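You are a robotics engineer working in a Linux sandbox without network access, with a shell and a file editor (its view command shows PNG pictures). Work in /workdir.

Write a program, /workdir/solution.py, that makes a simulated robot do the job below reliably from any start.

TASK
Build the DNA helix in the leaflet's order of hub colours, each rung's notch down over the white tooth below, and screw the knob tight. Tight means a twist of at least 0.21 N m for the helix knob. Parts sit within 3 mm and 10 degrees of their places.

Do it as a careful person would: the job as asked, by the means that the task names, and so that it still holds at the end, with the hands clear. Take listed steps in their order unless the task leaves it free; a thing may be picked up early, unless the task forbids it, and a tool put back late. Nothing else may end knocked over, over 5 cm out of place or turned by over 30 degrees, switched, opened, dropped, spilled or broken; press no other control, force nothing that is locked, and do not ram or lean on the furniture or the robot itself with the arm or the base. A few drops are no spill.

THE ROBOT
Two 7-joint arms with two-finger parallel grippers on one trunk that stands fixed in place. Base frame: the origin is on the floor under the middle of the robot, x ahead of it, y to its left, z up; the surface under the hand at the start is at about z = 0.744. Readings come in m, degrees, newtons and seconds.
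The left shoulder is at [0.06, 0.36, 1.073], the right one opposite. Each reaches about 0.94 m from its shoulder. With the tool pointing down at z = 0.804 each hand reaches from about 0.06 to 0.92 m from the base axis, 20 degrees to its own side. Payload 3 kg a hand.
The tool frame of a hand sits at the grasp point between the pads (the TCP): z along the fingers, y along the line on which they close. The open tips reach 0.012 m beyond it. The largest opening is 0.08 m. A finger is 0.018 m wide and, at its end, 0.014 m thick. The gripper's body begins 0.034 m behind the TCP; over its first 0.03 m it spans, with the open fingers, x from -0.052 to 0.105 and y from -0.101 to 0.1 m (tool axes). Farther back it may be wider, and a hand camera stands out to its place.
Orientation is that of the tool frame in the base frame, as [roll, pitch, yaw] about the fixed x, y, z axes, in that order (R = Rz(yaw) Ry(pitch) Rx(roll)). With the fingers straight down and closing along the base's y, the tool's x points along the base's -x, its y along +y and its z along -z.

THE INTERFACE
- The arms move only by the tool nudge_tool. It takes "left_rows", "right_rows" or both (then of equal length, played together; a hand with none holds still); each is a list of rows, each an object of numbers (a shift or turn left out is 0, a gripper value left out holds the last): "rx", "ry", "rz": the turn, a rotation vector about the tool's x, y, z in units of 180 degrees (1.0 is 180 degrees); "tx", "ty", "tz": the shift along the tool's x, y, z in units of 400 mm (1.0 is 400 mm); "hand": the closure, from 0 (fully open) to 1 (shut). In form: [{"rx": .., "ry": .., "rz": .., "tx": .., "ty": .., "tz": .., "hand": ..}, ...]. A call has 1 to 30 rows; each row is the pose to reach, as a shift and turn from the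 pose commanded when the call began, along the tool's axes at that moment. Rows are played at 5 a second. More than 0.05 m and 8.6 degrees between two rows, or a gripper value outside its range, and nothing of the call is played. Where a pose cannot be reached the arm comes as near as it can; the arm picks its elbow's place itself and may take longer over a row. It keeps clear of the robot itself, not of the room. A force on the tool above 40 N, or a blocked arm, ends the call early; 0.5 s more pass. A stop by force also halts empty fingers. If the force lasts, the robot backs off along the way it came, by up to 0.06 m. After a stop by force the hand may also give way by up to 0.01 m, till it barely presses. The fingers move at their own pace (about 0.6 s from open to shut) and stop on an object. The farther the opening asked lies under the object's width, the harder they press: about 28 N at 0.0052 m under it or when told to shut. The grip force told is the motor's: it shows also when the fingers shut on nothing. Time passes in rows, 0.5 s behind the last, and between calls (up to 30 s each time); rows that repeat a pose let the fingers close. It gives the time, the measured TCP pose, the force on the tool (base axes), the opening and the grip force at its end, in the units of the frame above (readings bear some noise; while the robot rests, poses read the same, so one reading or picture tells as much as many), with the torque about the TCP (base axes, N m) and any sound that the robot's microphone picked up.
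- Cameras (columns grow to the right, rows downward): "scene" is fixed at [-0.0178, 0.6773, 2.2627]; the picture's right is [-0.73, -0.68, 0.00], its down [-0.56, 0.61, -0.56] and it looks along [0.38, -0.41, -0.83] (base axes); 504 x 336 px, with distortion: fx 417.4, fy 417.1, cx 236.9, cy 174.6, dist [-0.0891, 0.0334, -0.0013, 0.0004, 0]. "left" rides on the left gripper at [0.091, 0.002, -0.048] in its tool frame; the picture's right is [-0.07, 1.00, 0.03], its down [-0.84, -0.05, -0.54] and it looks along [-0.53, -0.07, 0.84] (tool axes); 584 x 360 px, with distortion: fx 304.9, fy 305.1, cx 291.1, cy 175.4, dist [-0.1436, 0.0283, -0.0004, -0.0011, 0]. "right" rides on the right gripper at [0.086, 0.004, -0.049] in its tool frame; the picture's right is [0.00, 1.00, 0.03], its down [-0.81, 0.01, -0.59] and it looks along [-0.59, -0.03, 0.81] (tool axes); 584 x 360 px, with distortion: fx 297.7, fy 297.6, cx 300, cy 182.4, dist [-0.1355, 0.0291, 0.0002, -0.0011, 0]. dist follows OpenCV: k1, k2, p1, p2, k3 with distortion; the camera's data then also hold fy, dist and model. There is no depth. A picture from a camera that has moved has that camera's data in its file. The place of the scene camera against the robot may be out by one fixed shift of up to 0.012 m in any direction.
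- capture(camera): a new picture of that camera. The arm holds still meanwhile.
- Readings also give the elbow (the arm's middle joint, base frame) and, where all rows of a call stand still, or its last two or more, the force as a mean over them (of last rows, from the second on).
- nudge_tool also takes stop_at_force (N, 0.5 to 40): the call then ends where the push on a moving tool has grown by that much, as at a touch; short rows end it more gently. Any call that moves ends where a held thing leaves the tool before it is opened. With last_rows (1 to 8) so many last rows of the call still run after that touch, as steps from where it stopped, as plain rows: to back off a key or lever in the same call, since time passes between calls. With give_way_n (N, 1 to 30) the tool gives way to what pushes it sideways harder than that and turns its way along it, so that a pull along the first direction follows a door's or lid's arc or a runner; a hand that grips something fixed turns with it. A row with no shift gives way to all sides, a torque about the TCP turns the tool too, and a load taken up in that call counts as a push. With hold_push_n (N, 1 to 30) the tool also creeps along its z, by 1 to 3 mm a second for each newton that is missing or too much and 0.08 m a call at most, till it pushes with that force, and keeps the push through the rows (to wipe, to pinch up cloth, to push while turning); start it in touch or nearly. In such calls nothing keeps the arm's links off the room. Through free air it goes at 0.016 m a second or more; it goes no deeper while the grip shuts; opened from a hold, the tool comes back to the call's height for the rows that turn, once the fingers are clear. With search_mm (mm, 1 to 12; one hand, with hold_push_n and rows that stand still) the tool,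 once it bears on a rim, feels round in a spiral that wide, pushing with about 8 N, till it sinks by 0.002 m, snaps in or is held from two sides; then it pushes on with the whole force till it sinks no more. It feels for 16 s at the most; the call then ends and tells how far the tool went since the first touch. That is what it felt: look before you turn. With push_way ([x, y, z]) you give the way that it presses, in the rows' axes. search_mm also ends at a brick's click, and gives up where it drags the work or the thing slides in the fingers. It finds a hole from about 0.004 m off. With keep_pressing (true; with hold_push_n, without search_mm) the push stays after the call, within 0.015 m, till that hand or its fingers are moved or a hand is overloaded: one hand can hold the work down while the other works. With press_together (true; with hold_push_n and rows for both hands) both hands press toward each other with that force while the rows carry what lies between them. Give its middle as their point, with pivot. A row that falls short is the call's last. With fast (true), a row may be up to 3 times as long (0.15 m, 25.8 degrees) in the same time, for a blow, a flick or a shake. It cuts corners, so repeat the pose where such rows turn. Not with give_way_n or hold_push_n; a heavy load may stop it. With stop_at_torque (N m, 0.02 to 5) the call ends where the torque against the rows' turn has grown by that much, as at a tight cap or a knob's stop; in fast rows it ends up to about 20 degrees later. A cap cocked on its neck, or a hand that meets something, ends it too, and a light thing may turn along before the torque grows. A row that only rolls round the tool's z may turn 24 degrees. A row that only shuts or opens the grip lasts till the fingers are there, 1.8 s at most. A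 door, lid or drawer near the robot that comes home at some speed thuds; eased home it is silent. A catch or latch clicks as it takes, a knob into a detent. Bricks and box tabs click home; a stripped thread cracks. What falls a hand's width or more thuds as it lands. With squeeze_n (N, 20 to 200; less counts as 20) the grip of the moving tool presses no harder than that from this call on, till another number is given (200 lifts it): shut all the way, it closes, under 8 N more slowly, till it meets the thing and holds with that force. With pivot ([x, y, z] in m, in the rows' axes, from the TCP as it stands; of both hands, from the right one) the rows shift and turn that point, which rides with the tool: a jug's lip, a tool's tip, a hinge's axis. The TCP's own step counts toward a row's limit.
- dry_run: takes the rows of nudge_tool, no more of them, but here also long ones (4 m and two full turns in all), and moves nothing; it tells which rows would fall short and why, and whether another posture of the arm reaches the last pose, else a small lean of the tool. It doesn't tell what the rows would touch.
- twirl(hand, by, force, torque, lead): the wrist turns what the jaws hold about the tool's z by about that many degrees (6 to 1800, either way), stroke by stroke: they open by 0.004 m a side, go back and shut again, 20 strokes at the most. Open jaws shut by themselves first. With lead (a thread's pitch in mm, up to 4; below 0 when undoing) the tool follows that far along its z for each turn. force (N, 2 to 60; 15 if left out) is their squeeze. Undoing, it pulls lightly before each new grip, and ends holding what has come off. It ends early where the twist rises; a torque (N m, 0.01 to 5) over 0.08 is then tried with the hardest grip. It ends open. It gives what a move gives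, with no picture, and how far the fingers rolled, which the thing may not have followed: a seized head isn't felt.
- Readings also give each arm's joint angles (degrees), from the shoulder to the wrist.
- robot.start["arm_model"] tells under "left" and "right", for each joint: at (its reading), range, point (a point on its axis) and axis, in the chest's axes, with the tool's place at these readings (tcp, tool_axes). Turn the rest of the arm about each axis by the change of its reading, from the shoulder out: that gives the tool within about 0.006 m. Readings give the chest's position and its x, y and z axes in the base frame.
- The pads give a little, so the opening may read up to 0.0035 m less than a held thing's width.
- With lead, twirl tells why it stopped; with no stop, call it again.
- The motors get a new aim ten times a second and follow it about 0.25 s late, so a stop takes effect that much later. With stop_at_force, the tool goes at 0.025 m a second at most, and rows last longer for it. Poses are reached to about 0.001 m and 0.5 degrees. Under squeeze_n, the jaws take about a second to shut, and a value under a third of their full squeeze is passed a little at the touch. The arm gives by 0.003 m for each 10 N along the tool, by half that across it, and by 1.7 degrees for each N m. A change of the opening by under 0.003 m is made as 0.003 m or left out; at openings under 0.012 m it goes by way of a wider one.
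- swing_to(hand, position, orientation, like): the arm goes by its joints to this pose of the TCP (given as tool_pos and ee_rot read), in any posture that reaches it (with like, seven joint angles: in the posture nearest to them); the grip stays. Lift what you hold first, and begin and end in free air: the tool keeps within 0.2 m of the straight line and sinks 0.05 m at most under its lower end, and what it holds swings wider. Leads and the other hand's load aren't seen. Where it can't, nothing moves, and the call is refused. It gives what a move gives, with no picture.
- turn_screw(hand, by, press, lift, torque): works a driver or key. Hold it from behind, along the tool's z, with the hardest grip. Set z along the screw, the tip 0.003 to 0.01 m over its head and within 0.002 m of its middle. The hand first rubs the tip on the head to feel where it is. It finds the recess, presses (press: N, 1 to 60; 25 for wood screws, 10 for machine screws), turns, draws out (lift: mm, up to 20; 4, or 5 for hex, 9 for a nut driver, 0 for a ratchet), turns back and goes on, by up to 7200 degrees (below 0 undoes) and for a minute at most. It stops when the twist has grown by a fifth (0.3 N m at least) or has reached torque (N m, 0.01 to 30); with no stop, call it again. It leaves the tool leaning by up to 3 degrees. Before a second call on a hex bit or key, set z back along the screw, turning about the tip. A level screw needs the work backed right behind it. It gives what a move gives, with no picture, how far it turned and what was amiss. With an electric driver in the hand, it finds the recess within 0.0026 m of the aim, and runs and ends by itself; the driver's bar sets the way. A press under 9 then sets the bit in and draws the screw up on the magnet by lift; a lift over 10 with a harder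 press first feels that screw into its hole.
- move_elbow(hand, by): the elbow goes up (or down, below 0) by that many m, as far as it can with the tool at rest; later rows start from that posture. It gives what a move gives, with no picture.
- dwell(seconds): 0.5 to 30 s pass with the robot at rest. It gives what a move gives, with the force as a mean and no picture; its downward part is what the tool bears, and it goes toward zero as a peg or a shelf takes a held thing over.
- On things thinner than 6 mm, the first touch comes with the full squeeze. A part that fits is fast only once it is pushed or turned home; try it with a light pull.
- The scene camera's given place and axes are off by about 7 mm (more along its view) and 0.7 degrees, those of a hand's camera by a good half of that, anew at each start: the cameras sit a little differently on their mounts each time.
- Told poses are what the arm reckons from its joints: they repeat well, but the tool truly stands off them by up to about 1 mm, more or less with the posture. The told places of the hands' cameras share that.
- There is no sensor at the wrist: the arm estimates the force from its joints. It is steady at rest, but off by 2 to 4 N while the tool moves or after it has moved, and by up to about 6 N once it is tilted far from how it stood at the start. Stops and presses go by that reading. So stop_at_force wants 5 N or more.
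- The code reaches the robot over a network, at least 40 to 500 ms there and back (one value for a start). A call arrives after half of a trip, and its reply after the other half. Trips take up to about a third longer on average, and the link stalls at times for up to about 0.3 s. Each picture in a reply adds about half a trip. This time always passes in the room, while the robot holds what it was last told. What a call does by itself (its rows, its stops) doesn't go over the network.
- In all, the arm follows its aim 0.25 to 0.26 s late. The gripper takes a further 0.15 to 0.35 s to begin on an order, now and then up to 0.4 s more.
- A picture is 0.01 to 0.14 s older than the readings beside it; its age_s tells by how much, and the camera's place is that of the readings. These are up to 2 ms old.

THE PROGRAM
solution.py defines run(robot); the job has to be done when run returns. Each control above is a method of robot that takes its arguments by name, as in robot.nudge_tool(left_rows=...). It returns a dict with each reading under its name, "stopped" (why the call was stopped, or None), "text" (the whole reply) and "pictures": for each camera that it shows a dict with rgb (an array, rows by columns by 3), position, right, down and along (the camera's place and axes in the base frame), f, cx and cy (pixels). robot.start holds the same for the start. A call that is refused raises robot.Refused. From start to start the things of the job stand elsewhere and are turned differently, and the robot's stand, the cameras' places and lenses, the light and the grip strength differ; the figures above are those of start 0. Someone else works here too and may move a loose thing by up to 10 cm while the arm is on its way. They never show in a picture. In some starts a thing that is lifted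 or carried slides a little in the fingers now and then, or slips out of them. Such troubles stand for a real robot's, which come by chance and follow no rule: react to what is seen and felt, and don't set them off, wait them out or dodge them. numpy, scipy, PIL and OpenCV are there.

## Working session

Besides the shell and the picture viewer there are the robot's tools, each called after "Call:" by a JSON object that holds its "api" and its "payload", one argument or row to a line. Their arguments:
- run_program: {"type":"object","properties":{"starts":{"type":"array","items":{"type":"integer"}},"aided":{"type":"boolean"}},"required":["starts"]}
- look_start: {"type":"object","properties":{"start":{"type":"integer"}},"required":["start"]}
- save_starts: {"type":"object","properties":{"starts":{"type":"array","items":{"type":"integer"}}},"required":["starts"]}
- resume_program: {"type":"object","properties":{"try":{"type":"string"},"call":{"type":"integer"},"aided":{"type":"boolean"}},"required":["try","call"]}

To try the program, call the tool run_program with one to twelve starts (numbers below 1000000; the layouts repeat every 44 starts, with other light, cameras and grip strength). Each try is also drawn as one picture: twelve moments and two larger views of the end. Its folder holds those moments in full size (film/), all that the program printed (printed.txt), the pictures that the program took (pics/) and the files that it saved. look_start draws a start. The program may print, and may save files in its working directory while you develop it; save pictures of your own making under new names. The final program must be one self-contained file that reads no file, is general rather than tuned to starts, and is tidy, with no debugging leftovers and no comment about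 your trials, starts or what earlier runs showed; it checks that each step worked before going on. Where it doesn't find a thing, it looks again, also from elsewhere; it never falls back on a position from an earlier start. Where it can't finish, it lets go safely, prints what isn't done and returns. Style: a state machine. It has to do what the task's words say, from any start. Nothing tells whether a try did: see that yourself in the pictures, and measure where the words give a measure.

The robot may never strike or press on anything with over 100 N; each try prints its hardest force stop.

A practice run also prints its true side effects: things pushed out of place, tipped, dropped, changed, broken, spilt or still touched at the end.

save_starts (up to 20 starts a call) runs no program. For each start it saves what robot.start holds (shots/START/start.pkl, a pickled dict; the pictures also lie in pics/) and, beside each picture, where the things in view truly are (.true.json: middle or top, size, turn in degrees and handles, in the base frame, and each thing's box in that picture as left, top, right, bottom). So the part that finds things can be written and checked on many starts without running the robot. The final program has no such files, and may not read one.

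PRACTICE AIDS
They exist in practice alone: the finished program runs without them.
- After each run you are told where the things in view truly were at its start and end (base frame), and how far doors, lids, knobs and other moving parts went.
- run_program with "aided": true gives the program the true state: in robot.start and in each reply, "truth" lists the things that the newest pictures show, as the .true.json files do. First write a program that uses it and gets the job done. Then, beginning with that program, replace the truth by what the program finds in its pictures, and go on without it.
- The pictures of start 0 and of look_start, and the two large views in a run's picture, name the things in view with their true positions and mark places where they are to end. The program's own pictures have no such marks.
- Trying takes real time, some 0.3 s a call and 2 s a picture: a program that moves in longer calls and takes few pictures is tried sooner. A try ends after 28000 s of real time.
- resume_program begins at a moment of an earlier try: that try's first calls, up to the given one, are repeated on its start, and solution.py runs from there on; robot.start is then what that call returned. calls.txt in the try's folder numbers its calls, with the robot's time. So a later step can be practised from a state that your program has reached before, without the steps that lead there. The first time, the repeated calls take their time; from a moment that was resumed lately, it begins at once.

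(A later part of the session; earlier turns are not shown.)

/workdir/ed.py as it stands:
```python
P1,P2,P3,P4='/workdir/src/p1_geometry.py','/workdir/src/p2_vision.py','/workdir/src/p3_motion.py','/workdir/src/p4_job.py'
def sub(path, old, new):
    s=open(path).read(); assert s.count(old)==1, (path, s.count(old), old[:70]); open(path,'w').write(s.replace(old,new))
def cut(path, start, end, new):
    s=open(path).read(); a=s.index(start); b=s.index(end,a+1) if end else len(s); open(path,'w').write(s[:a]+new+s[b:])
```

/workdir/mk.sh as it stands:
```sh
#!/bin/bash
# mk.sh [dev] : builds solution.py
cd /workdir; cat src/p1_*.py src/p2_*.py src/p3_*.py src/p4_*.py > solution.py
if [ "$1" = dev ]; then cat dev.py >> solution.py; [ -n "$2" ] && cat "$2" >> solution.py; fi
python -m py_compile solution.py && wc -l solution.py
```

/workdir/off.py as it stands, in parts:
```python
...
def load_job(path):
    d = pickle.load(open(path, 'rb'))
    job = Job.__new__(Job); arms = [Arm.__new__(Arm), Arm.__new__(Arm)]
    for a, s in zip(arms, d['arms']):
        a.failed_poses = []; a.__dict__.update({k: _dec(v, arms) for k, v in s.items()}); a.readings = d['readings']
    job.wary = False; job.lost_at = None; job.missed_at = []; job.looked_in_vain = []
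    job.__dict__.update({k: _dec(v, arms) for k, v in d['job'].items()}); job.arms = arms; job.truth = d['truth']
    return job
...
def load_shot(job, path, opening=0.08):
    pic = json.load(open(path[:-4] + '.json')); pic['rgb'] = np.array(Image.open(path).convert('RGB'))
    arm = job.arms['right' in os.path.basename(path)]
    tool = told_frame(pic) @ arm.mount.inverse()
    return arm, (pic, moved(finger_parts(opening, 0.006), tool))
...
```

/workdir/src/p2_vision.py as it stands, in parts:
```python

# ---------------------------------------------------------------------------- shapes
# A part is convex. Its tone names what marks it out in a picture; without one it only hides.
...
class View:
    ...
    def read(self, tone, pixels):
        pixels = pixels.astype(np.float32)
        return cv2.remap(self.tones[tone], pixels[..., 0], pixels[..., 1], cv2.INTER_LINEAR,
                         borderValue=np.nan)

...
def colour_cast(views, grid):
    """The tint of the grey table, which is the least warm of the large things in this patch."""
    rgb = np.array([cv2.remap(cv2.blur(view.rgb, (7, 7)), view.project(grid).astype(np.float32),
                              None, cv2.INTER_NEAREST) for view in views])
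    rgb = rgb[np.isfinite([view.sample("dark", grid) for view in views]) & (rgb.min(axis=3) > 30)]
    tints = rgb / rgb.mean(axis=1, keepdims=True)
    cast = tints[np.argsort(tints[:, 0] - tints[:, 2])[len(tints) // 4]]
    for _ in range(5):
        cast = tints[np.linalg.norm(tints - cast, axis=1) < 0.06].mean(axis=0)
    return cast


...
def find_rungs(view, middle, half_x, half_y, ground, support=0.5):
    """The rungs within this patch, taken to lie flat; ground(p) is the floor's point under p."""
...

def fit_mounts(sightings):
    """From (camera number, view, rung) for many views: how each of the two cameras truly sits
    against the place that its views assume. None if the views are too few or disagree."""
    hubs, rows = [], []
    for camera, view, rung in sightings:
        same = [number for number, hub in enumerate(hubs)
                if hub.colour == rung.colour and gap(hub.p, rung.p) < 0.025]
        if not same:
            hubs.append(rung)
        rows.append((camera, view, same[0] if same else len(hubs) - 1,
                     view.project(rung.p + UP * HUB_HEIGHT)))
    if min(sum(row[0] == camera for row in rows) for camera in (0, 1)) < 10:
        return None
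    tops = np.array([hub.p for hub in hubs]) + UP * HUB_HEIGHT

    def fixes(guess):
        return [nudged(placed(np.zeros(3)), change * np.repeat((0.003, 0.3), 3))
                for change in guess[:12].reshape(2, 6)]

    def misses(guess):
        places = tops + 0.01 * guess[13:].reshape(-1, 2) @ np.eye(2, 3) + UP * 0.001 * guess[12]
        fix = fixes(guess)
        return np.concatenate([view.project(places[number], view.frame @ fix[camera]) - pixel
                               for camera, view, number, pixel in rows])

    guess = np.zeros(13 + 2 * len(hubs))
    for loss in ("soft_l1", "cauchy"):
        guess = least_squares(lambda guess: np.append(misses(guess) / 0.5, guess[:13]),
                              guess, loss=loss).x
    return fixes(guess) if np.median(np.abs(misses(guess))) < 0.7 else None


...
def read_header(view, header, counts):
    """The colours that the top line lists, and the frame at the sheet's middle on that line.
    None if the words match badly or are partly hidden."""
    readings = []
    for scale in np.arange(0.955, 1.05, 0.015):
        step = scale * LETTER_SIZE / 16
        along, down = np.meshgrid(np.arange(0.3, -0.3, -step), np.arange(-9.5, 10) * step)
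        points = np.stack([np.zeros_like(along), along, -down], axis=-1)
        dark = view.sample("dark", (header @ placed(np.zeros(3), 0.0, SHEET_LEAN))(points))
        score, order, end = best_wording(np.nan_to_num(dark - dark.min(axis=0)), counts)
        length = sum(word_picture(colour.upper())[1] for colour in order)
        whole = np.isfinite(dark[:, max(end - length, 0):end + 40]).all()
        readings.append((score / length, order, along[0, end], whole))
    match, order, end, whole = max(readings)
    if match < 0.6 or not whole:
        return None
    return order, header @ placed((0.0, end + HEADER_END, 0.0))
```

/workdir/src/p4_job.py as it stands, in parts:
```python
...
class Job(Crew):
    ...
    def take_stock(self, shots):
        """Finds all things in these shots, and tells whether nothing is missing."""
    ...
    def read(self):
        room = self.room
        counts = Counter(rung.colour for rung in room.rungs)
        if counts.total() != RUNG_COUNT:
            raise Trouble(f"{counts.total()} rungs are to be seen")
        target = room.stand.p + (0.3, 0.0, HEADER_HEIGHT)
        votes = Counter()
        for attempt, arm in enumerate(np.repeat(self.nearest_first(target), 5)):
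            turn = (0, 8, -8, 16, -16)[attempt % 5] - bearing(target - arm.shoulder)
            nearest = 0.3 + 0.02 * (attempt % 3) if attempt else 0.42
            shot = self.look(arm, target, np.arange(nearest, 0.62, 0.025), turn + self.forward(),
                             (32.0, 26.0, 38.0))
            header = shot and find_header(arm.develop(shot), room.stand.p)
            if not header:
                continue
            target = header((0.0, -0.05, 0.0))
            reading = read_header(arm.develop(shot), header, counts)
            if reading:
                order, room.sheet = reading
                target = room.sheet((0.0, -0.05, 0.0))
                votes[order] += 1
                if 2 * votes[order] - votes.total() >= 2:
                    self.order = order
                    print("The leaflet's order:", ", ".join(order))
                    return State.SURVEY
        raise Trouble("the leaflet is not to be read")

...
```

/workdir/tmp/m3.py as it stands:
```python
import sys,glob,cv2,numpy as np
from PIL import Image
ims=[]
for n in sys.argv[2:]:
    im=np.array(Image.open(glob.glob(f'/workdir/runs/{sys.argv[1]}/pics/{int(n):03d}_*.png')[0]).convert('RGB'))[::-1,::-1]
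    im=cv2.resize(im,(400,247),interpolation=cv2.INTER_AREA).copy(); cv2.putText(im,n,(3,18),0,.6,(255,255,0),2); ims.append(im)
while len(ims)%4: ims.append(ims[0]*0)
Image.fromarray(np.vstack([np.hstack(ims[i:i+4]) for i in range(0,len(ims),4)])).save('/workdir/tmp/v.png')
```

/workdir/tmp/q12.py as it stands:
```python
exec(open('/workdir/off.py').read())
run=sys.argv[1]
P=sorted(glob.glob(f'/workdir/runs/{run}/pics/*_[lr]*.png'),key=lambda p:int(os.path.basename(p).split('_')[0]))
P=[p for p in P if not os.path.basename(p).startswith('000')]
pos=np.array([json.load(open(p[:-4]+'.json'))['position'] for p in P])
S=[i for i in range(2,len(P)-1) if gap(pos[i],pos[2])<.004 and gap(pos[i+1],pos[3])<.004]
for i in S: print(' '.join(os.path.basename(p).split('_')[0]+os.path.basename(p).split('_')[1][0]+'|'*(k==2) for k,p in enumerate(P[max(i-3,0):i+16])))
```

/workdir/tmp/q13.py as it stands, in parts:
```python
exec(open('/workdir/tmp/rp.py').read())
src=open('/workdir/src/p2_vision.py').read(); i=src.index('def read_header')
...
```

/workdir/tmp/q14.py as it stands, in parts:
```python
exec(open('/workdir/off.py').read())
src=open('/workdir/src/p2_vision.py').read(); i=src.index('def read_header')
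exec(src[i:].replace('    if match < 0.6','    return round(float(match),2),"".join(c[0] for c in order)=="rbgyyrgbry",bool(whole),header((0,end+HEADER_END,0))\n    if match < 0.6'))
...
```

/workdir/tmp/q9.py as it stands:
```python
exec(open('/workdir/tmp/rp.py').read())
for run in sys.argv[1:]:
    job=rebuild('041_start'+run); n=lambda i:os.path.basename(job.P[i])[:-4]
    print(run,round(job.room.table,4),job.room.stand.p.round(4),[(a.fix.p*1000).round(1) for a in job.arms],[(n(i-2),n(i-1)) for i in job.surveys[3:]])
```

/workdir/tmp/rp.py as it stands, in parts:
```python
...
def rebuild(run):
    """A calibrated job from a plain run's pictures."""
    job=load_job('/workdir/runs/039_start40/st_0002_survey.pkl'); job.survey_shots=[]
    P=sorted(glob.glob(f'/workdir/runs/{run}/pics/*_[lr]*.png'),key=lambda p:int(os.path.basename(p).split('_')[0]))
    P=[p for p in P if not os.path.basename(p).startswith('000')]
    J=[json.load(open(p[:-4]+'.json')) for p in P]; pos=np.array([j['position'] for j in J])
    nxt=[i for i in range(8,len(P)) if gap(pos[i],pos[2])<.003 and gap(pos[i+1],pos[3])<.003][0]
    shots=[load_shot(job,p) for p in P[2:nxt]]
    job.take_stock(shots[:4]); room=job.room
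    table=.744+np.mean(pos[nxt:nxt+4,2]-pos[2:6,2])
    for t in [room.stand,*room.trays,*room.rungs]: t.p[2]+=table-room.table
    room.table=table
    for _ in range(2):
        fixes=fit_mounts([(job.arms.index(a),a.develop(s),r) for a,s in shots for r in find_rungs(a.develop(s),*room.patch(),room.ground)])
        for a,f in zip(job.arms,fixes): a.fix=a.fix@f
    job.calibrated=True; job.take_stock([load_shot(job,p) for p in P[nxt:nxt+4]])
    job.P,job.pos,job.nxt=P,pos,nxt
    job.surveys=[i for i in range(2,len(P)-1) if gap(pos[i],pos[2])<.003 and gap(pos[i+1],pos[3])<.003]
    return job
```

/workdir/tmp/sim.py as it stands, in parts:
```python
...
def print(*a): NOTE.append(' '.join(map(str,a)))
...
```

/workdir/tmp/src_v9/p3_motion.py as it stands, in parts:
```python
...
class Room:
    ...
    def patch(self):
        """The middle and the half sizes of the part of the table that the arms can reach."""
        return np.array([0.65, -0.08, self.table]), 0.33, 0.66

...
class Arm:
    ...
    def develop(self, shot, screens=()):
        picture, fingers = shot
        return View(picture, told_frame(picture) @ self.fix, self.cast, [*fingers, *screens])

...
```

```bash
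cd /workdir; cat > tmp/e15.py <<'E'
import sys; sys.path.insert(0,'/workdir')
from ed import *
sub(P2,'if match < 0.6 or not whole','if match < 0.45 or not whole')
sub(P4,'''            target = header((0.0, -0.05, 0.0))
            reading''','''            target[1] = header.p[1] - 0.05
            reading''')
E
python tmp/e15.py; python tmp/q12.py 041_start4833 | cut -c1-60; python - <<'E'
import itertools
L=[l.split() for l in open('/workdir/runs/041_start4833/calls.txt')]
print([ (l[0],l[3]) for l in L if l[3] in('twirl','swing_to')])
L=[l.split() for l in open('/workdir/runs/041_start4737/calls.txt')]
print([ (l[0],l[3]) for l in L if l[3] in('twirl','swing_to')])
E
sed -i 's/nxt=\[i for i in range(8,len(P))/nxt=[i for i in range(20,len(P))/' tmp/rp.py; python tmp/q9.py 4833
```

```text
001l 002r 005l| 009l 012r 016r 034l 038l 041l 045l 048l 052l
076r 079r 083r| 087l 090l 094r 097r 102l 105l 109l 112l 116r
097r 102l 105l| 109l 112l 116r 119r 123l 127l 131l 136r 139r
1173r 1178r 1189l| 1203l 1206l 1211r 1214r 1218l 1222l 1226l
[('225', 'swing_to'), ('552', 'swing_to'), ('1013', 'swing_to'), ('1257', 'twirl'), ('1258', 'twirl')]
[('317', 'swing_to'), ('389', 'swing_to'), ('688', 'swing_to'), ('1047', 'twirl'), ('1048', 'twirl'), ('1049', 'twirl'), ('1231', 'swing_to')]Traceback (most recent call last):
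  File "/workdir/tmp/q9.py", line 3, in <module>
    job=rebuild('041_start'+run); n=lambda i:os.path.basename(job.P[i])[:-4]
  File "<string>", line 16, in rebuild
TypeError: 'NoneType' object is not iterable
```

```bash
cd /workdir; cat > tmp/q15.py <<'E'
exec(open('/workdir/tmp/rp.py').read())
src=open('/workdir/src/p2_vision.py').read(); i=src.index('def fit_mounts'); j=src.index('# ------',i)
exec(src[i:j].replace('    if min(sum(','    print([sum(row[0] == camera for row in rows) for camera in (0, 1)],len(hubs),end=" ")\n    if min(sum(').replace('    return fixes(guess) if','    print("med %.2f"%np.median(np.abs(misses(guess))),"dz %.1f"%guess[12],end="; ")\n    return fixes(guess) if'))
for run in sys.argv[1:]:
    print(run,end=' ')
    try: job=rebuild(run); print(round(job.room.table,4),*[(a.fix.p*1000).round() for a in job.arms])
    except TypeError: print('FAIL')
E
python tmp/q15.py $(ls runs | grep ^041)
```

```text
041_start4401 [48, 43] 10 med 0.24 dz 0.7; [47, 40] 10 med 0.24 dz 0.9; 0.7417 [-1. -2.  1.] [  7.   4. -12.]
041_start4449 [49, 49] 10 med 0.16 dz -0.3; [48, 48] 10 med 0.13 dz -0.2; 0.7345 [-3.  2. -3.] [ 1. -1.  4.]
041_start4497 [45, 42] 10 med 0.15 dz -1.2; [45, 42] 10 med 0.17 dz -0.9; 0.7505 [ 2. -1.  5.] [ 1. -1. -8.]
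041_start4545 [51, 49] 11 med 0.15 dz -0.4; [52, 49] 10 med 0.13 dz -0.3; 0.7308 [ 2. -5.  9.] [ 1. -1.  4.]
041_start4593 [38, 43] 10 med 0.16 dz -0.1; [37, 43] 10 med 0.17 dz -0.3; 0.741 [-1.  3. -2.] [ 4.  2. -9.]
041_start4641 [44, 41] 10 med 0.15 dz 0.2; [48, 42] 10 med 0.14 dz 0.1; 0.7401 [-1. -4. -3.] [-2.  0.  2.]
041_start4689 [47, 47] 10 med 0.19 dz -0.6; [46, 47] 10 med 0.19 dz -0.6; 0.7495 [-2. -6. -5.] [ 1.  1. -5.]
041_start4737 [41, 45] 10 med 0.14 dz -0.1; [42, 46] 10 med 0.12 dz -0.3; 0.7304 [ 3. -0.  4.] [-0. -1. -1.]
041_start4785 [50, 42] 10 med 0.14 dz -0.9; [49, 42] 10 med 0.14 dz -0.9; 0.7427 [-2. -0. -1.] [-0. -1.  3.]
041_start4833 [49, 3] 10 FAIL
041_start4881 [45, 49] 10 med 0.14 dz -1.1; [45, 49] 10 med 0.13 dz -0.9; 0.7506 [ 4.  0. -6.] [-1. -1.  5.]
041_start4886 [67, 47] 10 med 0.12 dz -0.1; [67, 46] 10 med 0.11 dz 0.0; 0.7405 [2. 2. 2.] [-0.  0.  3.]
```

```bash
cd /workdir; cat > tmp/q16.py <<'E'
exec(open('/workdir/off.py').read())
run='041_start4833'
job=load_job('/workdir/runs/039_start40/st_0002_survey.pkl')
sh=[load_shot(job,glob.glob(f'/workdir/runs/{run}/pics/{n:03d}_*.png')[0]) for n in (5,9,12,16)]
for k in range(2): print(job.take_stock(sh),[a.cast.round(2) for a in job.arms],len(job.room.rungs))
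for a,s in sh: print(len(find_rungs(a.develop(s),*job.room.patch(),job.room.ground)),end=' ')
E
python tmp/q16.py; ls runs/041_start4833/pics | grep png | sort -n | head -34 | tr '\n' ' ';  python tmp/m3.py 041_start4833 5 9 12 16
```

```text
True [array([1.06, 1.01, 0.93]), array([0.87, 1.34, 0.79])] 9
True [array([1.06, 1.01, 0.93]), array([1.  , 0.98, 0.89])] 10
9 7 7 3 000_left.png 000_right.png 000_scene.png 001_left.png 002_right.png 005_left.png 009_left.png 012_right.png 016_right.png 034_left.png 038_left.png 041_left.png 045_left.png 048_left.png 052_left.png 055_left.png 061_right.png 065_right.png 068_right.png 072_right.png 076_right.png 079_right.png 083_right.png 087_left.png 090_left.png 094_right.png 097_right.png 102_left.png 105_left.png 109_left.png 112_left.png 116_right.png 119_right.png 123_left.png 
```

View /workdir/tmp/v.png

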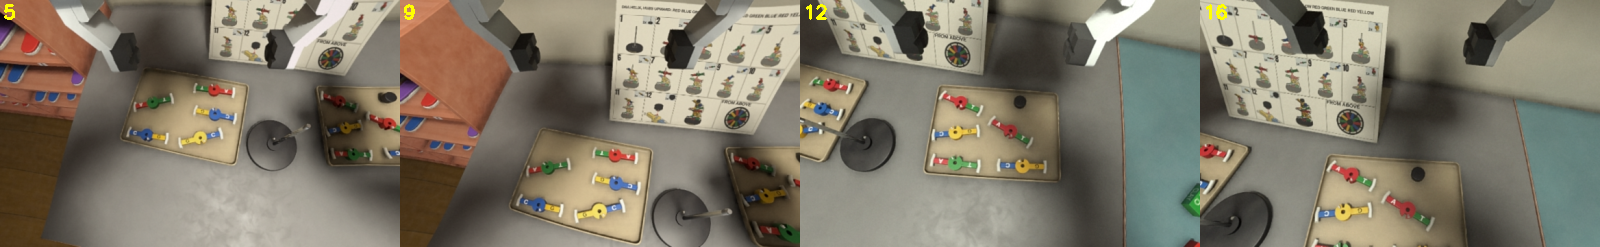

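```bash
cd /workdir; cat > tmp/e16.py <<'E'
import sys; sys.path.insert(0,'/workdir')
from ed import *
sub(P2,'''    cast = tints[np.argsort(tints[:, 0] - tints[:, 2])[len(tints) // 4]]
''','''    by_warmth = tints[np.argsort(tints[:, 0] - tints[:, 2])]
    cast = np.median(by_warmth[len(tints) // 5:len(tints) * 3 // 10], axis=0)
''')
E
python tmp/e16.py; python tmp/q16.py; echo; cat tmp/r1.py | head -30; timeout 550 python tmp/r1.py s | tail -8 | cut -c1-300; ./mk.sh dev
```

```text
True [array([1.06, 1.01, 0.93]), array([1.05, 1.02, 0.93])] 10
True [array([1.06, 1.01, 0.93]), array([1.04, 1.02, 0.93])] 10
9 7 7 3 
# regression: find_threaded on multi-view groups, surveys, sight_held
exec(open('/workdir/off.py').read())
if len(sys.argv)>2:
    for _f in sorted(glob.glob(sys.argv[2]+'/p[1-4]_*.py')): exec(compile(open(_f).read(),_f,'exec'))
def num(f): return int(os.path.basename(f)[4:8])
def groups(fs,d=12):
    G=[];last=-99
    for f in fs:
        if num(f)-last>d: G.append([])
        G[-1].append(f); last=num(f)
    return G
runs=[r for r in sorted(os.listdir('/workdir/runs')) if r[:3] in('033','034','035')]
def parts(views,goal,foot):
    bars = bar_match(views, goal.p + UP * BAR_HIGH, goal.colour)
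    top = goal.p + UP * HUB_HEIGHT + 0.011 * heading(YAWS)[None]
    hub = mean_seen(np.ravel([view.paint(goal.colour, top) for view in views]))
    fit = fit_threaded(views, replace(goal, yaw=YAWS[np.argmax(bars)]), foot)
    return bars.max(),hub,fit
if sys.argv[1]=='t':
  R=[];N=[]
  for r in runs:
    for g in groups(caps(r,'check_rung*'))[:14]:
        g=g[-6:]
        if len(g)<3: continue
        L=[load_cap(f) for f in g]; job=L[-1][0]; views=[a.develop(s) for j,a,s in L if 'views_of' in j.who]; k=len(job.room.stack); goal=job.place_of(k)
        t=near_truth(job,goal.p); there=np.linalg.norm(t['centre']-goal.p-UP*.009)<.008
        b,h,fit=parts(views,goal,job.room.stand.p)
        if there:
            R.append((b,h,fit.support,wrap(upright(fit.frame).yaw-t['yaw']),(fit.frame.p[2]-goal.p[2])*1000))
            if b<.6 or h<.7 or fit.support<.45: print(r,job.n,goal.colour,np.round(R[-1],2))
033_start95 448 True 6 3 False {'yellow': 1} []
034_start21 306 True 8 1 False {'blue': 1} []
035_start107 14 False 10 0 False {} [('blue', [0.822, -0.111])]
035_start30 736 True 3 6 False {'green': 1} []
102 4
2490 solution.py
```

Call:
{"api": "run_program", "payload": {
  "starts": [4401,4737,4833,4449,34,194,4403,4451,4499,4547],
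  "aided": true
}}

```text
start 4401: the program ran to its end; ended at 2794 s after 1427 calls; force stops 1, the hardest at 40 N; side effects: none; picture: runs/042_start4401/film.png
truly, at the start (base frame, m): helix stand middle [0.765, -0.042, 0.836], turned -98.0 degrees; helix rung middle [0.786, -0.215, 0.754], turned -83.0 degrees; helix rung middle [0.753, 0.165, 0.754], turned -84.0 degrees; helix rung middle [0.583, 0.306, 0.754], turned 100.0 degrees; helix rung middle [0.868, -0.221, 0.754], turned -85.0 degrees; helix rung middle [0.662, 0.293, 0.754], turned 123.0 degrees; helix rung middle [0.722, -0.366, 0.754], turned 95.0 degrees; helix rung middle [0.611, 0.169, 0.754], turned 122.0 degrees; helix rung middle [0.719, -0.215, 0.754], turned -95.0 degrees; helix rung middle [0.787, -0.344, 0.754], turned 74.0 degrees; helix rung middle [0.685, 0.155, 0.754], turned 117.0 degrees; helix knob middle [0.845, -0.344, 0.755], turned -9.0 degrees; left rung tray middle [0.674, 0.229, 0.749], turned -82.0 degrees; helix leaflet middle [0.943, 0.132, 0.873], turned -78.0 degrees
truly, at the end (base frame, m): helix stand middle [0.765, -0.043, 0.836], turned -103.0 degrees; helix rung middle [0.764, -0.043, 0.896], turned -175.0 degrees; helix rung middle [0.765, -0.043, 0.791], turned -67.0 degrees; helix rung middle [0.764, -0.043, 0.866], turned 113.0 degrees; helix rung middle [0.764, -0.043, 0.911], turned -139.0 degrees; helix rung middle [0.765, -0.043, 0.821], turned 6.0 degrees; helix rung middle [0.765, -0.043, 0.776], turned -102.0 degrees; helix rung middle [0.765, -0.043, 0.806], turned -30.0 degrees; helix rung middle [0.764, -0.043, 0.881], turned 149.0 degrees; helix rung middle [0.764, -0.043, 0.851], turned 77.0 degrees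; helix rung middle [0.764, -0.043, 0.836], turned 41.0 degrees; helix knob middle [0.765, -0.043, 0.927], turned -58.0 degrees
[88] The leaflet's order: red, blue, green, yellow, yellow, red, green, blue, red, yellow
[245] FETCH: the blue rung did not come into the hand
[638] FETCH: the blue rung did not come into the hand
[1427] Not done: 0 rungs are still to be set, and the knob is not tight.
calls 1427 clock 2793.6

start 4737: the program ran to its end; ended at 1672 s after 946 calls; force stops 0; side effects: none; picture: runs/042_start4737/film.png
truly, at the start (base frame, m): helix stand middle [0.697, -0.158, 0.826], turned 89.0 degrees; helix rung middle [0.674, -0.336, 0.744], turned -53.0 degrees; helix rung middle [0.687, 0.046, 0.744], turned -109.0 degrees; helix rung middle [0.759, 0.041, 0.744], turned 70.0 degrees; helix rung middle [0.616, 0.041, 0.744], turned -99.0 degrees; helix rung middle [0.66, 0.202, 0.744], turned 92.0 degrees; helix rung middle [0.711, -0.491, 0.744], turned -79.0 degrees; helix rung middle [0.74, -0.321, 0.744], turned -73.0 degrees; helix rung middle [0.782, -0.472, 0.744], turned 111.0 degrees; helix rung middle [0.73, 0.175, 0.744], turned -89.0 degrees; helix rung middle [0.814, -0.309, 0.744], turned -58.0 degrees; helix knob middle [0.846, -0.486, 0.745], turned 19.0 degrees; left rung tray middle [0.697, 0.108, 0.739], turned -105.0 degrees; right rung tray middle [0.757, -0.394, 0.739], turned -77.0 degrees
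truly, at the end (base frame, m): helix stand middle [0.698, -0.157, 0.826], turned 88.0 degrees; helix rung middle [0.698, -0.157, 0.886], turned 16.0 degrees; helix rung middle [0.698, -0.157, 0.871], turned -21.0 degrees; helix rung middle [0.698, -0.157, 0.856], turned -57.0 degrees; helix rung middle [0.697, -0.157, 0.826], turned -129.0 degrees; helix rung middle [0.698, -0.157, 0.811], turned -164.0 degrees; helix rung middle [0.697, -0.157, 0.766], turned 88.0 degrees; helix rung middle [0.697, -0.157, 0.796], turned 160.0 degrees; helix rung middle [0.697, -0.157, 0.781], turned 123.0 degrees; helix rung middle [0.697, -0.157, 0.841], turned -93.0 degrees; helix rung middle [0.697, -0.157, 0.901], turned 51.0 degrees; helix knob middle [0.698, -0.157, 0.917], turned -47.0 degrees
[88] The leaflet's order: red, blue, green, yellow, yellow, red, green, blue, red, yellow
[435] FETCH: the red rung did not come into the hand
[946] The helix is built, and the knob took a twist of 0.39 N m.
calls 946 clock 1671.5

start 4833: the program ran to its end; ended at 2189 s after 1153 calls; force stops 0; side effects: none; picture: runs/042_start4833/film.png
truly, at the start (base frame, m): helix stand middle [0.563, 0.004, 0.836], turned 88.0 degrees; helix rung middle [0.616, -0.334, 0.754], turned -118.0 degrees; helix rung middle [0.645, 0.148, 0.754], turned 77.0 degrees; helix rung middle [0.68, 0.316, 0.754], turned 102.0 degrees; helix rung middle [0.536, -0.364, 0.754], turned 91.0 degrees; helix rung middle [0.605, -0.205, 0.754], turned 99.0 degrees; helix rung middle [0.715, 0.149, 0.754], turned 81.0 degrees; helix rung middle [0.534, -0.213, 0.754], turned 87.0 degrees; helix rung middle [0.589, 0.324, 0.754], turned -99.0 degrees; helix rung middle [0.683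, -0.208, 0.754], turned -110.0 degrees; helix rung middle [0.581, 0.185, 0.754], turned -76.0 degrees; helix knob middle [0.693, -0.354, 0.755], turned 97.0 degrees; right rung tray middle [0.617, -0.298, 0.749], turned -90.0 degrees; left rung tray middle [0.653, 0.227, 0.749], turned -102.0 degrees; helix leaflet middle [0.893, -0.058, 0.873], turned -97.0 degrees
truly, at the end (base frame, m): helix stand middle [0.563, 0.004, 0.836], turned 88.0 degrees; helix rung middle [0.563, 0.004, 0.896], turned 14.0 degrees; helix rung middle [0.563, 0.004, 0.791], turned 123.0 degrees; helix rung middle [0.563, 0.004, 0.806], turned 159.0 degrees; helix rung middle [0.563, 0.004, 0.911], turned 50.0 degrees; helix rung middle [0.563, 0.004, 0.836], turned -130.0 degrees; helix rung middle [0.564, 0.004, 0.776], turned 90.0 degrees; helix rung middle [0.563, 0.004, 0.866], turned -57.0 degrees; helix rung middle [0.563, 0.004, 0.881], turned -22.0 degrees; helix rung middle [0.563, 0.004, 0.851], turned -94.0 degrees; helix rung middle [0.563, 0.004, 0.821], turned -166.0 degrees; helix knob middle [0.563, 0.004, 0.927], turned 94.0 degrees; right rung tray middle [0.617, -0.298, 0.749], turned -90.0 degrees
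[88] The leaflet's order: red, blue, green, yellow, yellow, red, green, blue, red, yellow
[306] The blue rung does not yet sit right.
[354] FETCH: the green rung did not come into the hand
[1153] The helix is built, and the knob took a twist of 0.34 N m.
calls 1153 clock 2188.9

start 4449: the program ran to its end; ended at 2006 s after 1002 calls; force stops 0; side effects: none; picture: runs/042_start4449/film.png
truly, at the start (base frame, m): helix stand middle [0.621, -0.133, 0.829], turned 84.0 degrees; helix rung middle [0.714, 0.063, 0.747], turned -88.0 degrees; helix rung middle [0.743, 0.201, 0.747], turned -110.0 degrees; helix rung middle [0.686, 0.243, 0.747], turned -100.0 degrees; helix rung middle [0.69, -0.297, 0.747], turned 99.0 degrees; helix rung middle [0.687, -0.446, 0.747], turned 92.0 degrees; helix rung middle [0.781, 0.081, 0.747], turned 85.0 degrees; helix rung middle [0.615, -0.432, 0.747], turned 118.0 degrees; helix rung middle [0.755, -0.305, 0.747], turned -68.0 degrees; helix rung middle [0.609, -0.301, 0.747], turned -95.0 degrees; helix rung middle [0.653, 0.104, 0.747], turned -112.0 degrees; helix knob middle [0.759, -0.487, 0.748], turned 51.0 degrees; left rung tray middle [0.736, 0.142, 0.741], turned -102.0 degrees; right rung tray middle [0.685, -0.378, 0.741], turned -92.0 degrees
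truly, at the end (base frame, m): helix stand middle [0.621, -0.133, 0.829], turned 84.0 degrees; helix rung middle [0.621, -0.133, 0.844], turned -97.0 degrees; helix rung middle [0.621, -0.133, 0.784], turned 119.0 degrees; helix rung middle [0.621, -0.133, 0.799], turned 155.0 degrees; helix rung middle [0.621, -0.133, 0.903], turned 47.0 degrees; helix rung middle [0.621, -0.133, 0.814], turned -169.0 degrees; helix rung middle [0.621, -0.133, 0.888], turned 11.0 degrees; helix rung middle [0.621, -0.133, 0.859], turned -61.0 degrees; helix rung middle [0.621, -0.133, 0.873], turned -25.0 degrees; helix rung middle [0.621, -0.133, 0.769], turned 84.0 degrees; helix rung middle [0.621, -0.133, 0.829], turned -133.0 degrees; helix knob middle [0.621, -0.133, 0.919], turned 4.0 degrees
[88] The leaflet's order: red, blue, green, yellow, yellow, red, green, blue, red, yellow
[142] FETCH: the left arm was stopped: stopped in row 6 (left hand): the held thing left the tool; the commanded pose is now the measured one
[183] FETCH: the red rung did not come into the hand
[1002] The helix is built, and the knob took a twist of 0.32 N m.
calls 1002 clock 2006.3

start 34: the program ran to its end; ended at 2725 s after 1835 calls; force stops 0; side effects: none; picture: runs/042_start34/film.png
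truly, at the start (base frame, m): helix stand middle [0.59, -0.068, 0.829], turned -165.0 degrees; helix rung middle [0.739, 0.226, 0.747], turned 160.0 degrees; helix rung middle [0.641, 0.26, 0.747], turned 58.0 degrees; helix rung middle [0.58, -0.261, 0.747], turned 85.0 degrees; helix rung middle [0.619, -0.401, 0.747], turned 107.0 degrees; helix rung middle [0.71, 0.056, 0.747], turned -114.0 degrees; helix rung middle [0.648, -0.254, 0.747], turned 77.0 degrees; helix rung middle [0.555, -0.398, 0.747], turned -91.0 degrees; helix rung middle [0.639, 0.106, 0.747], turned -126.0 degrees; helix rung middle [0.716, -0.269, 0.747], turned 89.0 degrees; helix rung middle [0.591, 0.131, 0.747], turned 55.0 degrees; helix knob middle [0.73, -0.457, 0.748], turned -176.0 degrees; left rung tray middle [0.678, 0.166, 0.742], turned -115.0 degrees; right rung tray middle [0.639, -0.334, 0.742], turned -91.0 degrees; helix leaflet middle [0.901, -0.104, 0.866], turned -98.0 degrees
truly, at the end (base frame, m): helix stand middle [0.59, -0.069, 0.829], turned -165.0 degrees; helix rung middle [0.59, -0.069, 0.844], turned 17.0 degrees; helix rung middle [0.59, -0.068, 0.874], turned 88.0 degrees; helix rung middle [0.59, -0.069, 0.799], turned -100.0 degrees; helix rung middle [0.646, -0.126, 0.749], turned -2.0 degrees; helix rung middle [0.59, -0.068, 0.814], turned -57.0 degrees; helix rung middle [0.59, -0.069, 0.769], turned -164.0 degrees; helix rung middle [0.591, -0.068, 0.859], turned 52.0 degrees; helix rung middle [0.59, -0.068, 0.784], turned -130.0 degrees; helix rung middle [0.593, -0.073, 0.928], turned 125.0 degrees; helix rung middle [0.59, -0.069, 0.829], turned -20.0 degrees; helix knob middle [0.73, -0.457, 0.748], turned -176.0 degrees; right rung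 tray middle [0.639, -0.334, 0.742], turned -91.0 degrees
[88] The leaflet's order: red, blue, green, yellow, yellow, red, green, blue, red, yellow
[129] FETCH: the red rung did not come into the hand
[458] CHECK_RUNG: the yellow rung is not to be seen on the rod
[606] The yellow rung does not yet sit right.
[931] THREAD: the red rung has slid in the fingers
[935] RECOVER: the right arm was stopped: stopped in row 30 (right hand): the held thing left the tool; the commanded pose is now the measured one
[1067] CHECK_RUNG: the red rung is not to be seen on the rod
[1107] FETCH: no red rung is to be seen
[1137] FETCH: the red rung is not where it was
[1170] FETCH: the red rung is not where it was
[1239] FETCH: no red rung is to be seen
[1305] FETCH: no red rung is to be seen
[1374] FETCH: no red rung is to be seen
[1443] FETCH: no red rung is to be seen
[1513] FETCH: no red rung is to be seen
[1580] FETCH: no red rung is to be seen
[1650] FETCH: no red rung is to be seen
[1719] FETCH: no red rung is to be seen
[1788] FETCH: no red rung is to be seen
[1835] Not done: 2 rungs are still to be set, and the knob is not tight.
calls 1835 clock 2725.2

start 194: the program ran to its end; ended at 1581 s after 929 calls; force stops 0; side effects: none; picture: runs/042_start194/film.png
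truly, at the start (base frame, m): helix stand middle [0.666, -0.02, 0.834], turned 96.0 degrees; helix rung middle [0.665, 0.169, 0.752], turned -109.0 degrees; helix rung middle [0.606, -0.177, 0.752], turned -115.0 degrees; helix rung middle [0.741, -0.233, 0.752], turned 90.0 degrees; helix rung middle [0.744, 0.17, 0.752], turned -80.0 degrees; helix rung middle [0.686, 0.311, 0.752], turned 81.0 degrees; helix rung middle [0.812, 0.161, 0.752], turned -103.0 degrees; helix rung middle [0.559, -0.32, 0.752], turned 71.0 degrees; helix rung middle [0.765, 0.337, 0.752], turned 86.0 degrees; helix rung middle [0.667, -0.201, 0.752], turned -105.0 degrees; helix rung middle [0.628, -0.344, 0.752], turned 59.0 degrees; helix knob middle [0.717, -0.392, 0.753], turned 118.0 degrees; right rung tray middle [0.661, -0.268, 0.747], turned -107.0 degrees; left rung tray middle [0.754, 0.244, 0.747], turned -98.0 degrees
truly, at the end (base frame, m): helix stand middle [0.666, -0.018, 0.834], turned 94.0 degrees; helix rung middle [0.665, -0.018, 0.894], turned 22.0 degrees; helix rung middle [0.665, -0.018, 0.789], turned 132.0 degrees; helix rung middle [0.665, -0.018, 0.804], turned 167.0 degrees; helix rung middle [0.665, -0.018, 0.834], turned -121.0 degrees; helix rung middle [0.665, -0.018, 0.819], turned -157.0 degrees; helix rung middle [0.665, -0.018, 0.849], turned -85.0 degrees; helix rung middle [0.665, -0.018, 0.864], turned -49.0 degrees; helix rung middle [0.665, -0.018, 0.879], turned -13.0 degrees; helix rung middle [0.666, -0.018, 0.774], turned 95.0 degrees; helix rung middle [0.665, -0.018, 0.909], turned 59.0 degrees; helix knob middle [0.666, -0.018, 0.925], turned 143.0 degrees; crayons middle [0.367, -0.736, 0.748], turned -69.0 degrees
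[88] The leaflet's order: red, blue, green, yellow, yellow, red, green, blue, red, yellow
[929] The helix is built, and the knob took a twist of 0.30 N m.
calls 929 clock 1581.2

start 4403: the program ran to its end; ended at 2692 s after 1495 calls; force stops 1, the hardest at 40 N; side effects: none; picture: runs/042_start4403/film.png
truly, at the start (base frame, m): helix stand middle [0.746, 0.053, 0.838], turned -11.0 degrees; helix rung middle [0.772, 0.43, 0.756], turned -120.0 degrees; helix rung middle [0.772, -0.268, 0.756], turned -63.0 degrees; helix rung middle [0.667, 0.402, 0.756], turned 98.0 degrees; helix rung middle [0.729, -0.121, 0.756], turned 129.0 degrees; helix rung middle [0.801, -0.114, 0.756], turned -76.0 degrees; helix rung middle [0.819, 0.309, 0.756], turned -82.0 degrees; helix rung middle [0.691, 0.263, 0.756], turned -100.0 degrees; helix rung middle [0.86, -0.072, 0.756], turned -84.0 degrees; helix rung middle [0.831, -0.245, 0.756], turned -68.0 degrees; helix rung middle [0.752, 0.285, 0.756], turned 92.0 degrees; helix knob middle [0.889, -0.2, 0.757], turned -85.0 degrees; right rung tray middle [0.811, -0.174, 0.75], turned -78.0 degrees; left rung tray middle [0.733, 0.348, 0.75], turned -78.0 degrees
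truly, at the end (base frame, m): helix stand middle [0.746, 0.054, 0.838], turned -11.0 degrees; helix rung middle [0.746, 0.054, 0.778], turned -11.0 degrees; helix rung middle [0.746, 0.053, 0.793], turned 25.0 degrees; helix rung middle [0.746, 0.054, 0.808], turned 61.0 degrees; helix rung middle [0.746, 0.053, 0.823], turned 98.0 degrees; helix rung middle [0.746, 0.053, 0.838], turned 133.0 degrees; helix rung middle [0.746, 0.054, 0.853], turned 170.0 degrees; helix rung middle [0.746, 0.054, 0.868], turned -155.0 degrees; helix rung middle [0.746, 0.054, 0.883], turned -119.0 degrees; helix rung middle [0.746, 0.054, 0.898], turned -83.0 degrees; helix rung middle [0.746, 0.054, 0.913], turned -46.0 degrees; helix knob middle [0.746, 0.054, 0.929], turned 36.0 degrees; left rung tray middle [0.523, 0.198, 0.75], turned -78.0 degrees
[87] The leaflet's order: red, blue, green, yellow, yellow, red, green, blue, red, yellow
[169] THREAD: the red rung has slid in the fingers
[218] FETCH: the red rung did not come into the hand
[275] FETCH: a rung has been moved
[608] FETCH: a rung has been moved
[826] FETCH: the blue rung did not come into the hand
[885] FETCH: the blue rung did not come into the hand
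[940] FETCH: the blue rung did not come into the hand
[990] FETCH: the blue rung could not be gripped where it lay
[1308] THREAD: the knob has slid in the fingers
[1495] The helix is built, and the knob took a twist of 0.30 N m.
calls 1495 clock 2691.8

start 4451: the program ran to its end; ended at 1710 s after 1043 calls; force stops 0; side effects: none; picture: runs/042_start4451/film.png
truly, at the start (base frame, m): helix stand middle [0.694, 0.013, 0.837], turned 101.0 degrees; helix rung middle [0.676, 0.372, 0.755], turned 88.0 degrees; helix rung middle [0.624, 0.208, 0.755], turned 105.0 degrees; helix rung middle [0.74, -0.175, 0.755], turned -85.0 degrees; helix rung middle [0.673, -0.317, 0.755], turned 94.0 degrees; helix rung middle [0.806, -0.168, 0.755], turned 90.0 degrees; helix rung middle [0.777, 0.223, 0.755], turned -84.0 degrees; helix rung middle [0.777, -0.304, 0.755], turned 74.0 degrees; helix rung middle [0.691, 0.216, 0.755], turned -91.0 degrees; helix rung middle [0.678, -0.156, 0.755], turned 106.0 degrees; helix rung middle [0.616, 0.356, 0.755], turned -85.0 degrees; helix knob middle [0.901, -0.293, 0.752], turned -49.0 degrees; left rung tray middle [0.686, 0.28, 0.75], turned -81.0 degrees; right rung tray middle [0.751, -0.244, 0.75], turned -87.0 degrees
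truly, at the end (base frame, m): helix stand middle [0.693, 0.012, 0.837], turned 97.0 degrees; helix rung middle [0.693, 0.012, 0.852], turned -84.0 degrees; helix rung middle [0.693, 0.012, 0.792], turned 132.0 degrees; helix rung middle [0.693, 0.012, 0.807], turned 168.0 degrees; helix rung middle [0.693, 0.012, 0.912], turned 60.0 degrees; helix rung middle [0.693, 0.011, 0.822], turned -156.0 degrees; helix rung middle [0.693, 0.012, 0.897], turned 24.0 degrees; helix rung middle [0.693, 0.012, 0.867], turned -48.0 degrees; helix rung middle [0.693, 0.012, 0.882], turned -12.0 degrees; helix rung middle [0.693, 0.012, 0.777], turned 97.0 degrees; helix rung middle [0.693, 0.012, 0.837], turned -118.0 degrees; helix knob middle [0.693, 0.012, 0.928], turned -29.0 degrees
[87] The leaflet's order: red, blue, green, yellow, yellow, red, green, blue, red, yellow
[658] FETCH: the right arm was stopped: stopped in row 6 (right hand): the held thing left the tool; the commanded pose is now the measured one
[1043] The helix is built, and the knob took a twist of 0.43 N m.
calls 1043 clock 1710.0

start 4499: the program ran to its end; ended at 1815 s after 946 calls; force stops 0; side effects: none; picture: runs/042_start4499/film.png
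truly, at the start (base frame, m): helix stand middle [0.577, -0.097, 0.833], turned -84.0 degrees; helix rung middle [0.778, 0.103, 0.751], turned 102.0 degrees; helix rung middle [0.679, -0.273, 0.751], turned -96.0 degrees; helix rung middle [0.618, -0.257, 0.751], turned -87.0 degrees; helix rung middle [0.684, 0.246, 0.751], turned 113.0 degrees; helix rung middle [0.534, -0.305, 0.751], turned 92.0 degrees; helix rung middle [0.657, -0.407, 0.751], turned -140.0 degrees; helix rung middle [0.611, 0.219, 0.751], turned -59.0 degrees; helix rung middle [0.635, 0.088, 0.751], turned 79.0 degrees; helix rung middle [0.569, -0.44, 0.751], turned 125.0 degrees; helix rung middle [0.711, 0.115, 0.751], turned -85.0 degrees; helix knob middle [0.679, -0.456, 0.752], turned 157.0 degrees; right rung tray middle [0.62, -0.345, 0.745], turned -82.0 degrees; left rung tray middle [0.689, 0.174, 0.745], turned -80.0 degrees; helix leaflet middle [0.929, -0.133, 0.87], turned -94.0 degrees
truly, at the end (base frame, m): helix stand middle [0.577, -0.097, 0.833], turned -84.0 degrees; helix rung middle [0.577, -0.097, 0.847], turned 94.0 degrees; helix rung middle [0.577, -0.097, 0.877], turned 167.0 degrees; helix rung middle [0.577, -0.097, 0.862], turned 131.0 degrees; helix rung middle [0.577, -0.097, 0.817], turned 23.0 degrees; helix rung middle [0.577, -0.097, 0.832], turned 59.0 degrees; helix rung middle [0.577, -0.097, 0.892], turned -157.0 degrees; helix rung middle [0.577, -0.097, 0.802], turned -13.0 degrees; helix rung middle [0.577, -0.097, 0.788], turned -49.0 degrees; helix rung middle [0.577, -0.097, 0.773], turned -83.0 degrees; helix rung middle [0.577, -0.097, 0.907], turned -122.0 degrees; helix knob middle [0.577, -0.097, 0.923], turned 128.0 degrees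; right rung tray middle [0.62, -0.345, 0.745], turned -82.0 degrees
[88] The leaflet's order: red, blue, green, yellow, yellow, red, green, blue, red, yellow
[946] The helix is built, and the knob took a twist of 0.32 N m.
calls 946 clock 1814.9

start 4547: the program ran to its end; ended at 1850 s after 914 calls; force stops 0; side effects: none; picture: runs/042_start4547/film.png
truly, at the start (base frame, m): helix stand middle [0.649, 0.073, 0.845], turned -98.0 degrees; helix rung middle [0.626, 0.288, 0.763], turned 63.0 degrees; helix rung middle [0.702, 0.406, 0.763], turned -94.0 degrees; helix rung middle [0.628, 0.412, 0.763], turned -98.0 degrees; helix rung middle [0.752, 0.246, 0.763], turned -123.0 degrees; helix rung middle [0.579, -0.122, 0.763], turned -99.0 degrees; helix rung middle [0.646, -0.269, 0.763], turned -116.0 degrees; helix rung middle [0.734, -0.101, 0.763], turned -105.0 degrees; helix rung middle [0.643, -0.101, 0.763], turned -87.0 degrees; helix rung middle [0.59, -0.259, 0.763], turned -108.0 degrees; helix rung middle [0.681, 0.249, 0.763], turned 83.0 degrees; helix knob middle [0.705, -0.262, 0.764], turned 59.0 degrees; right rung tray middle [0.652, -0.187, 0.758], turned -96.0 degrees; left rung tray middle [0.697, 0.331, 0.758], turned -100.0 degrees; helix leaflet middle [0.922, 0.11, 0.882], turned -95.0 degrees
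truly, at the end (base frame, m): helix stand middle [0.649, 0.074, 0.845], turned -99.0 degrees; helix rung middle [0.649, 0.074, 0.785], turned -99.0 degrees; helix rung middle [0.649, 0.074, 0.8], turned -63.0 degrees; helix rung middle [0.649, 0.074, 0.875], turned 117.0 degrees; helix rung middle [0.649, 0.074, 0.845], turned 45.0 degrees; helix rung middle [0.649, 0.074, 0.92], turned -134.0 degrees; helix rung middle [0.649, 0.073, 0.905], turned -171.0 degrees; helix rung middle [0.649, 0.074, 0.815], turned -30.0 degrees; helix rung middle [0.649, 0.073, 0.89], turned 153.0 degrees; helix rung middle [0.649, 0.074, 0.86], turned 81.0 degrees; helix rung middle [0.649, 0.074, 0.83], turned 10.0 degrees; helix knob middle [0.649, 0.074, 0.936], turned 27.0 degrees; crayons middle [0.385, -0.71, 0.759], turned -34.0 degrees
[86] The leaflet's order: red, blue, green, yellow, yellow, red, green, blue, red, yellow
[914] The helix is built, and the knob took a twist of 0.32 N m.
calls 914 clock 1849.6
```

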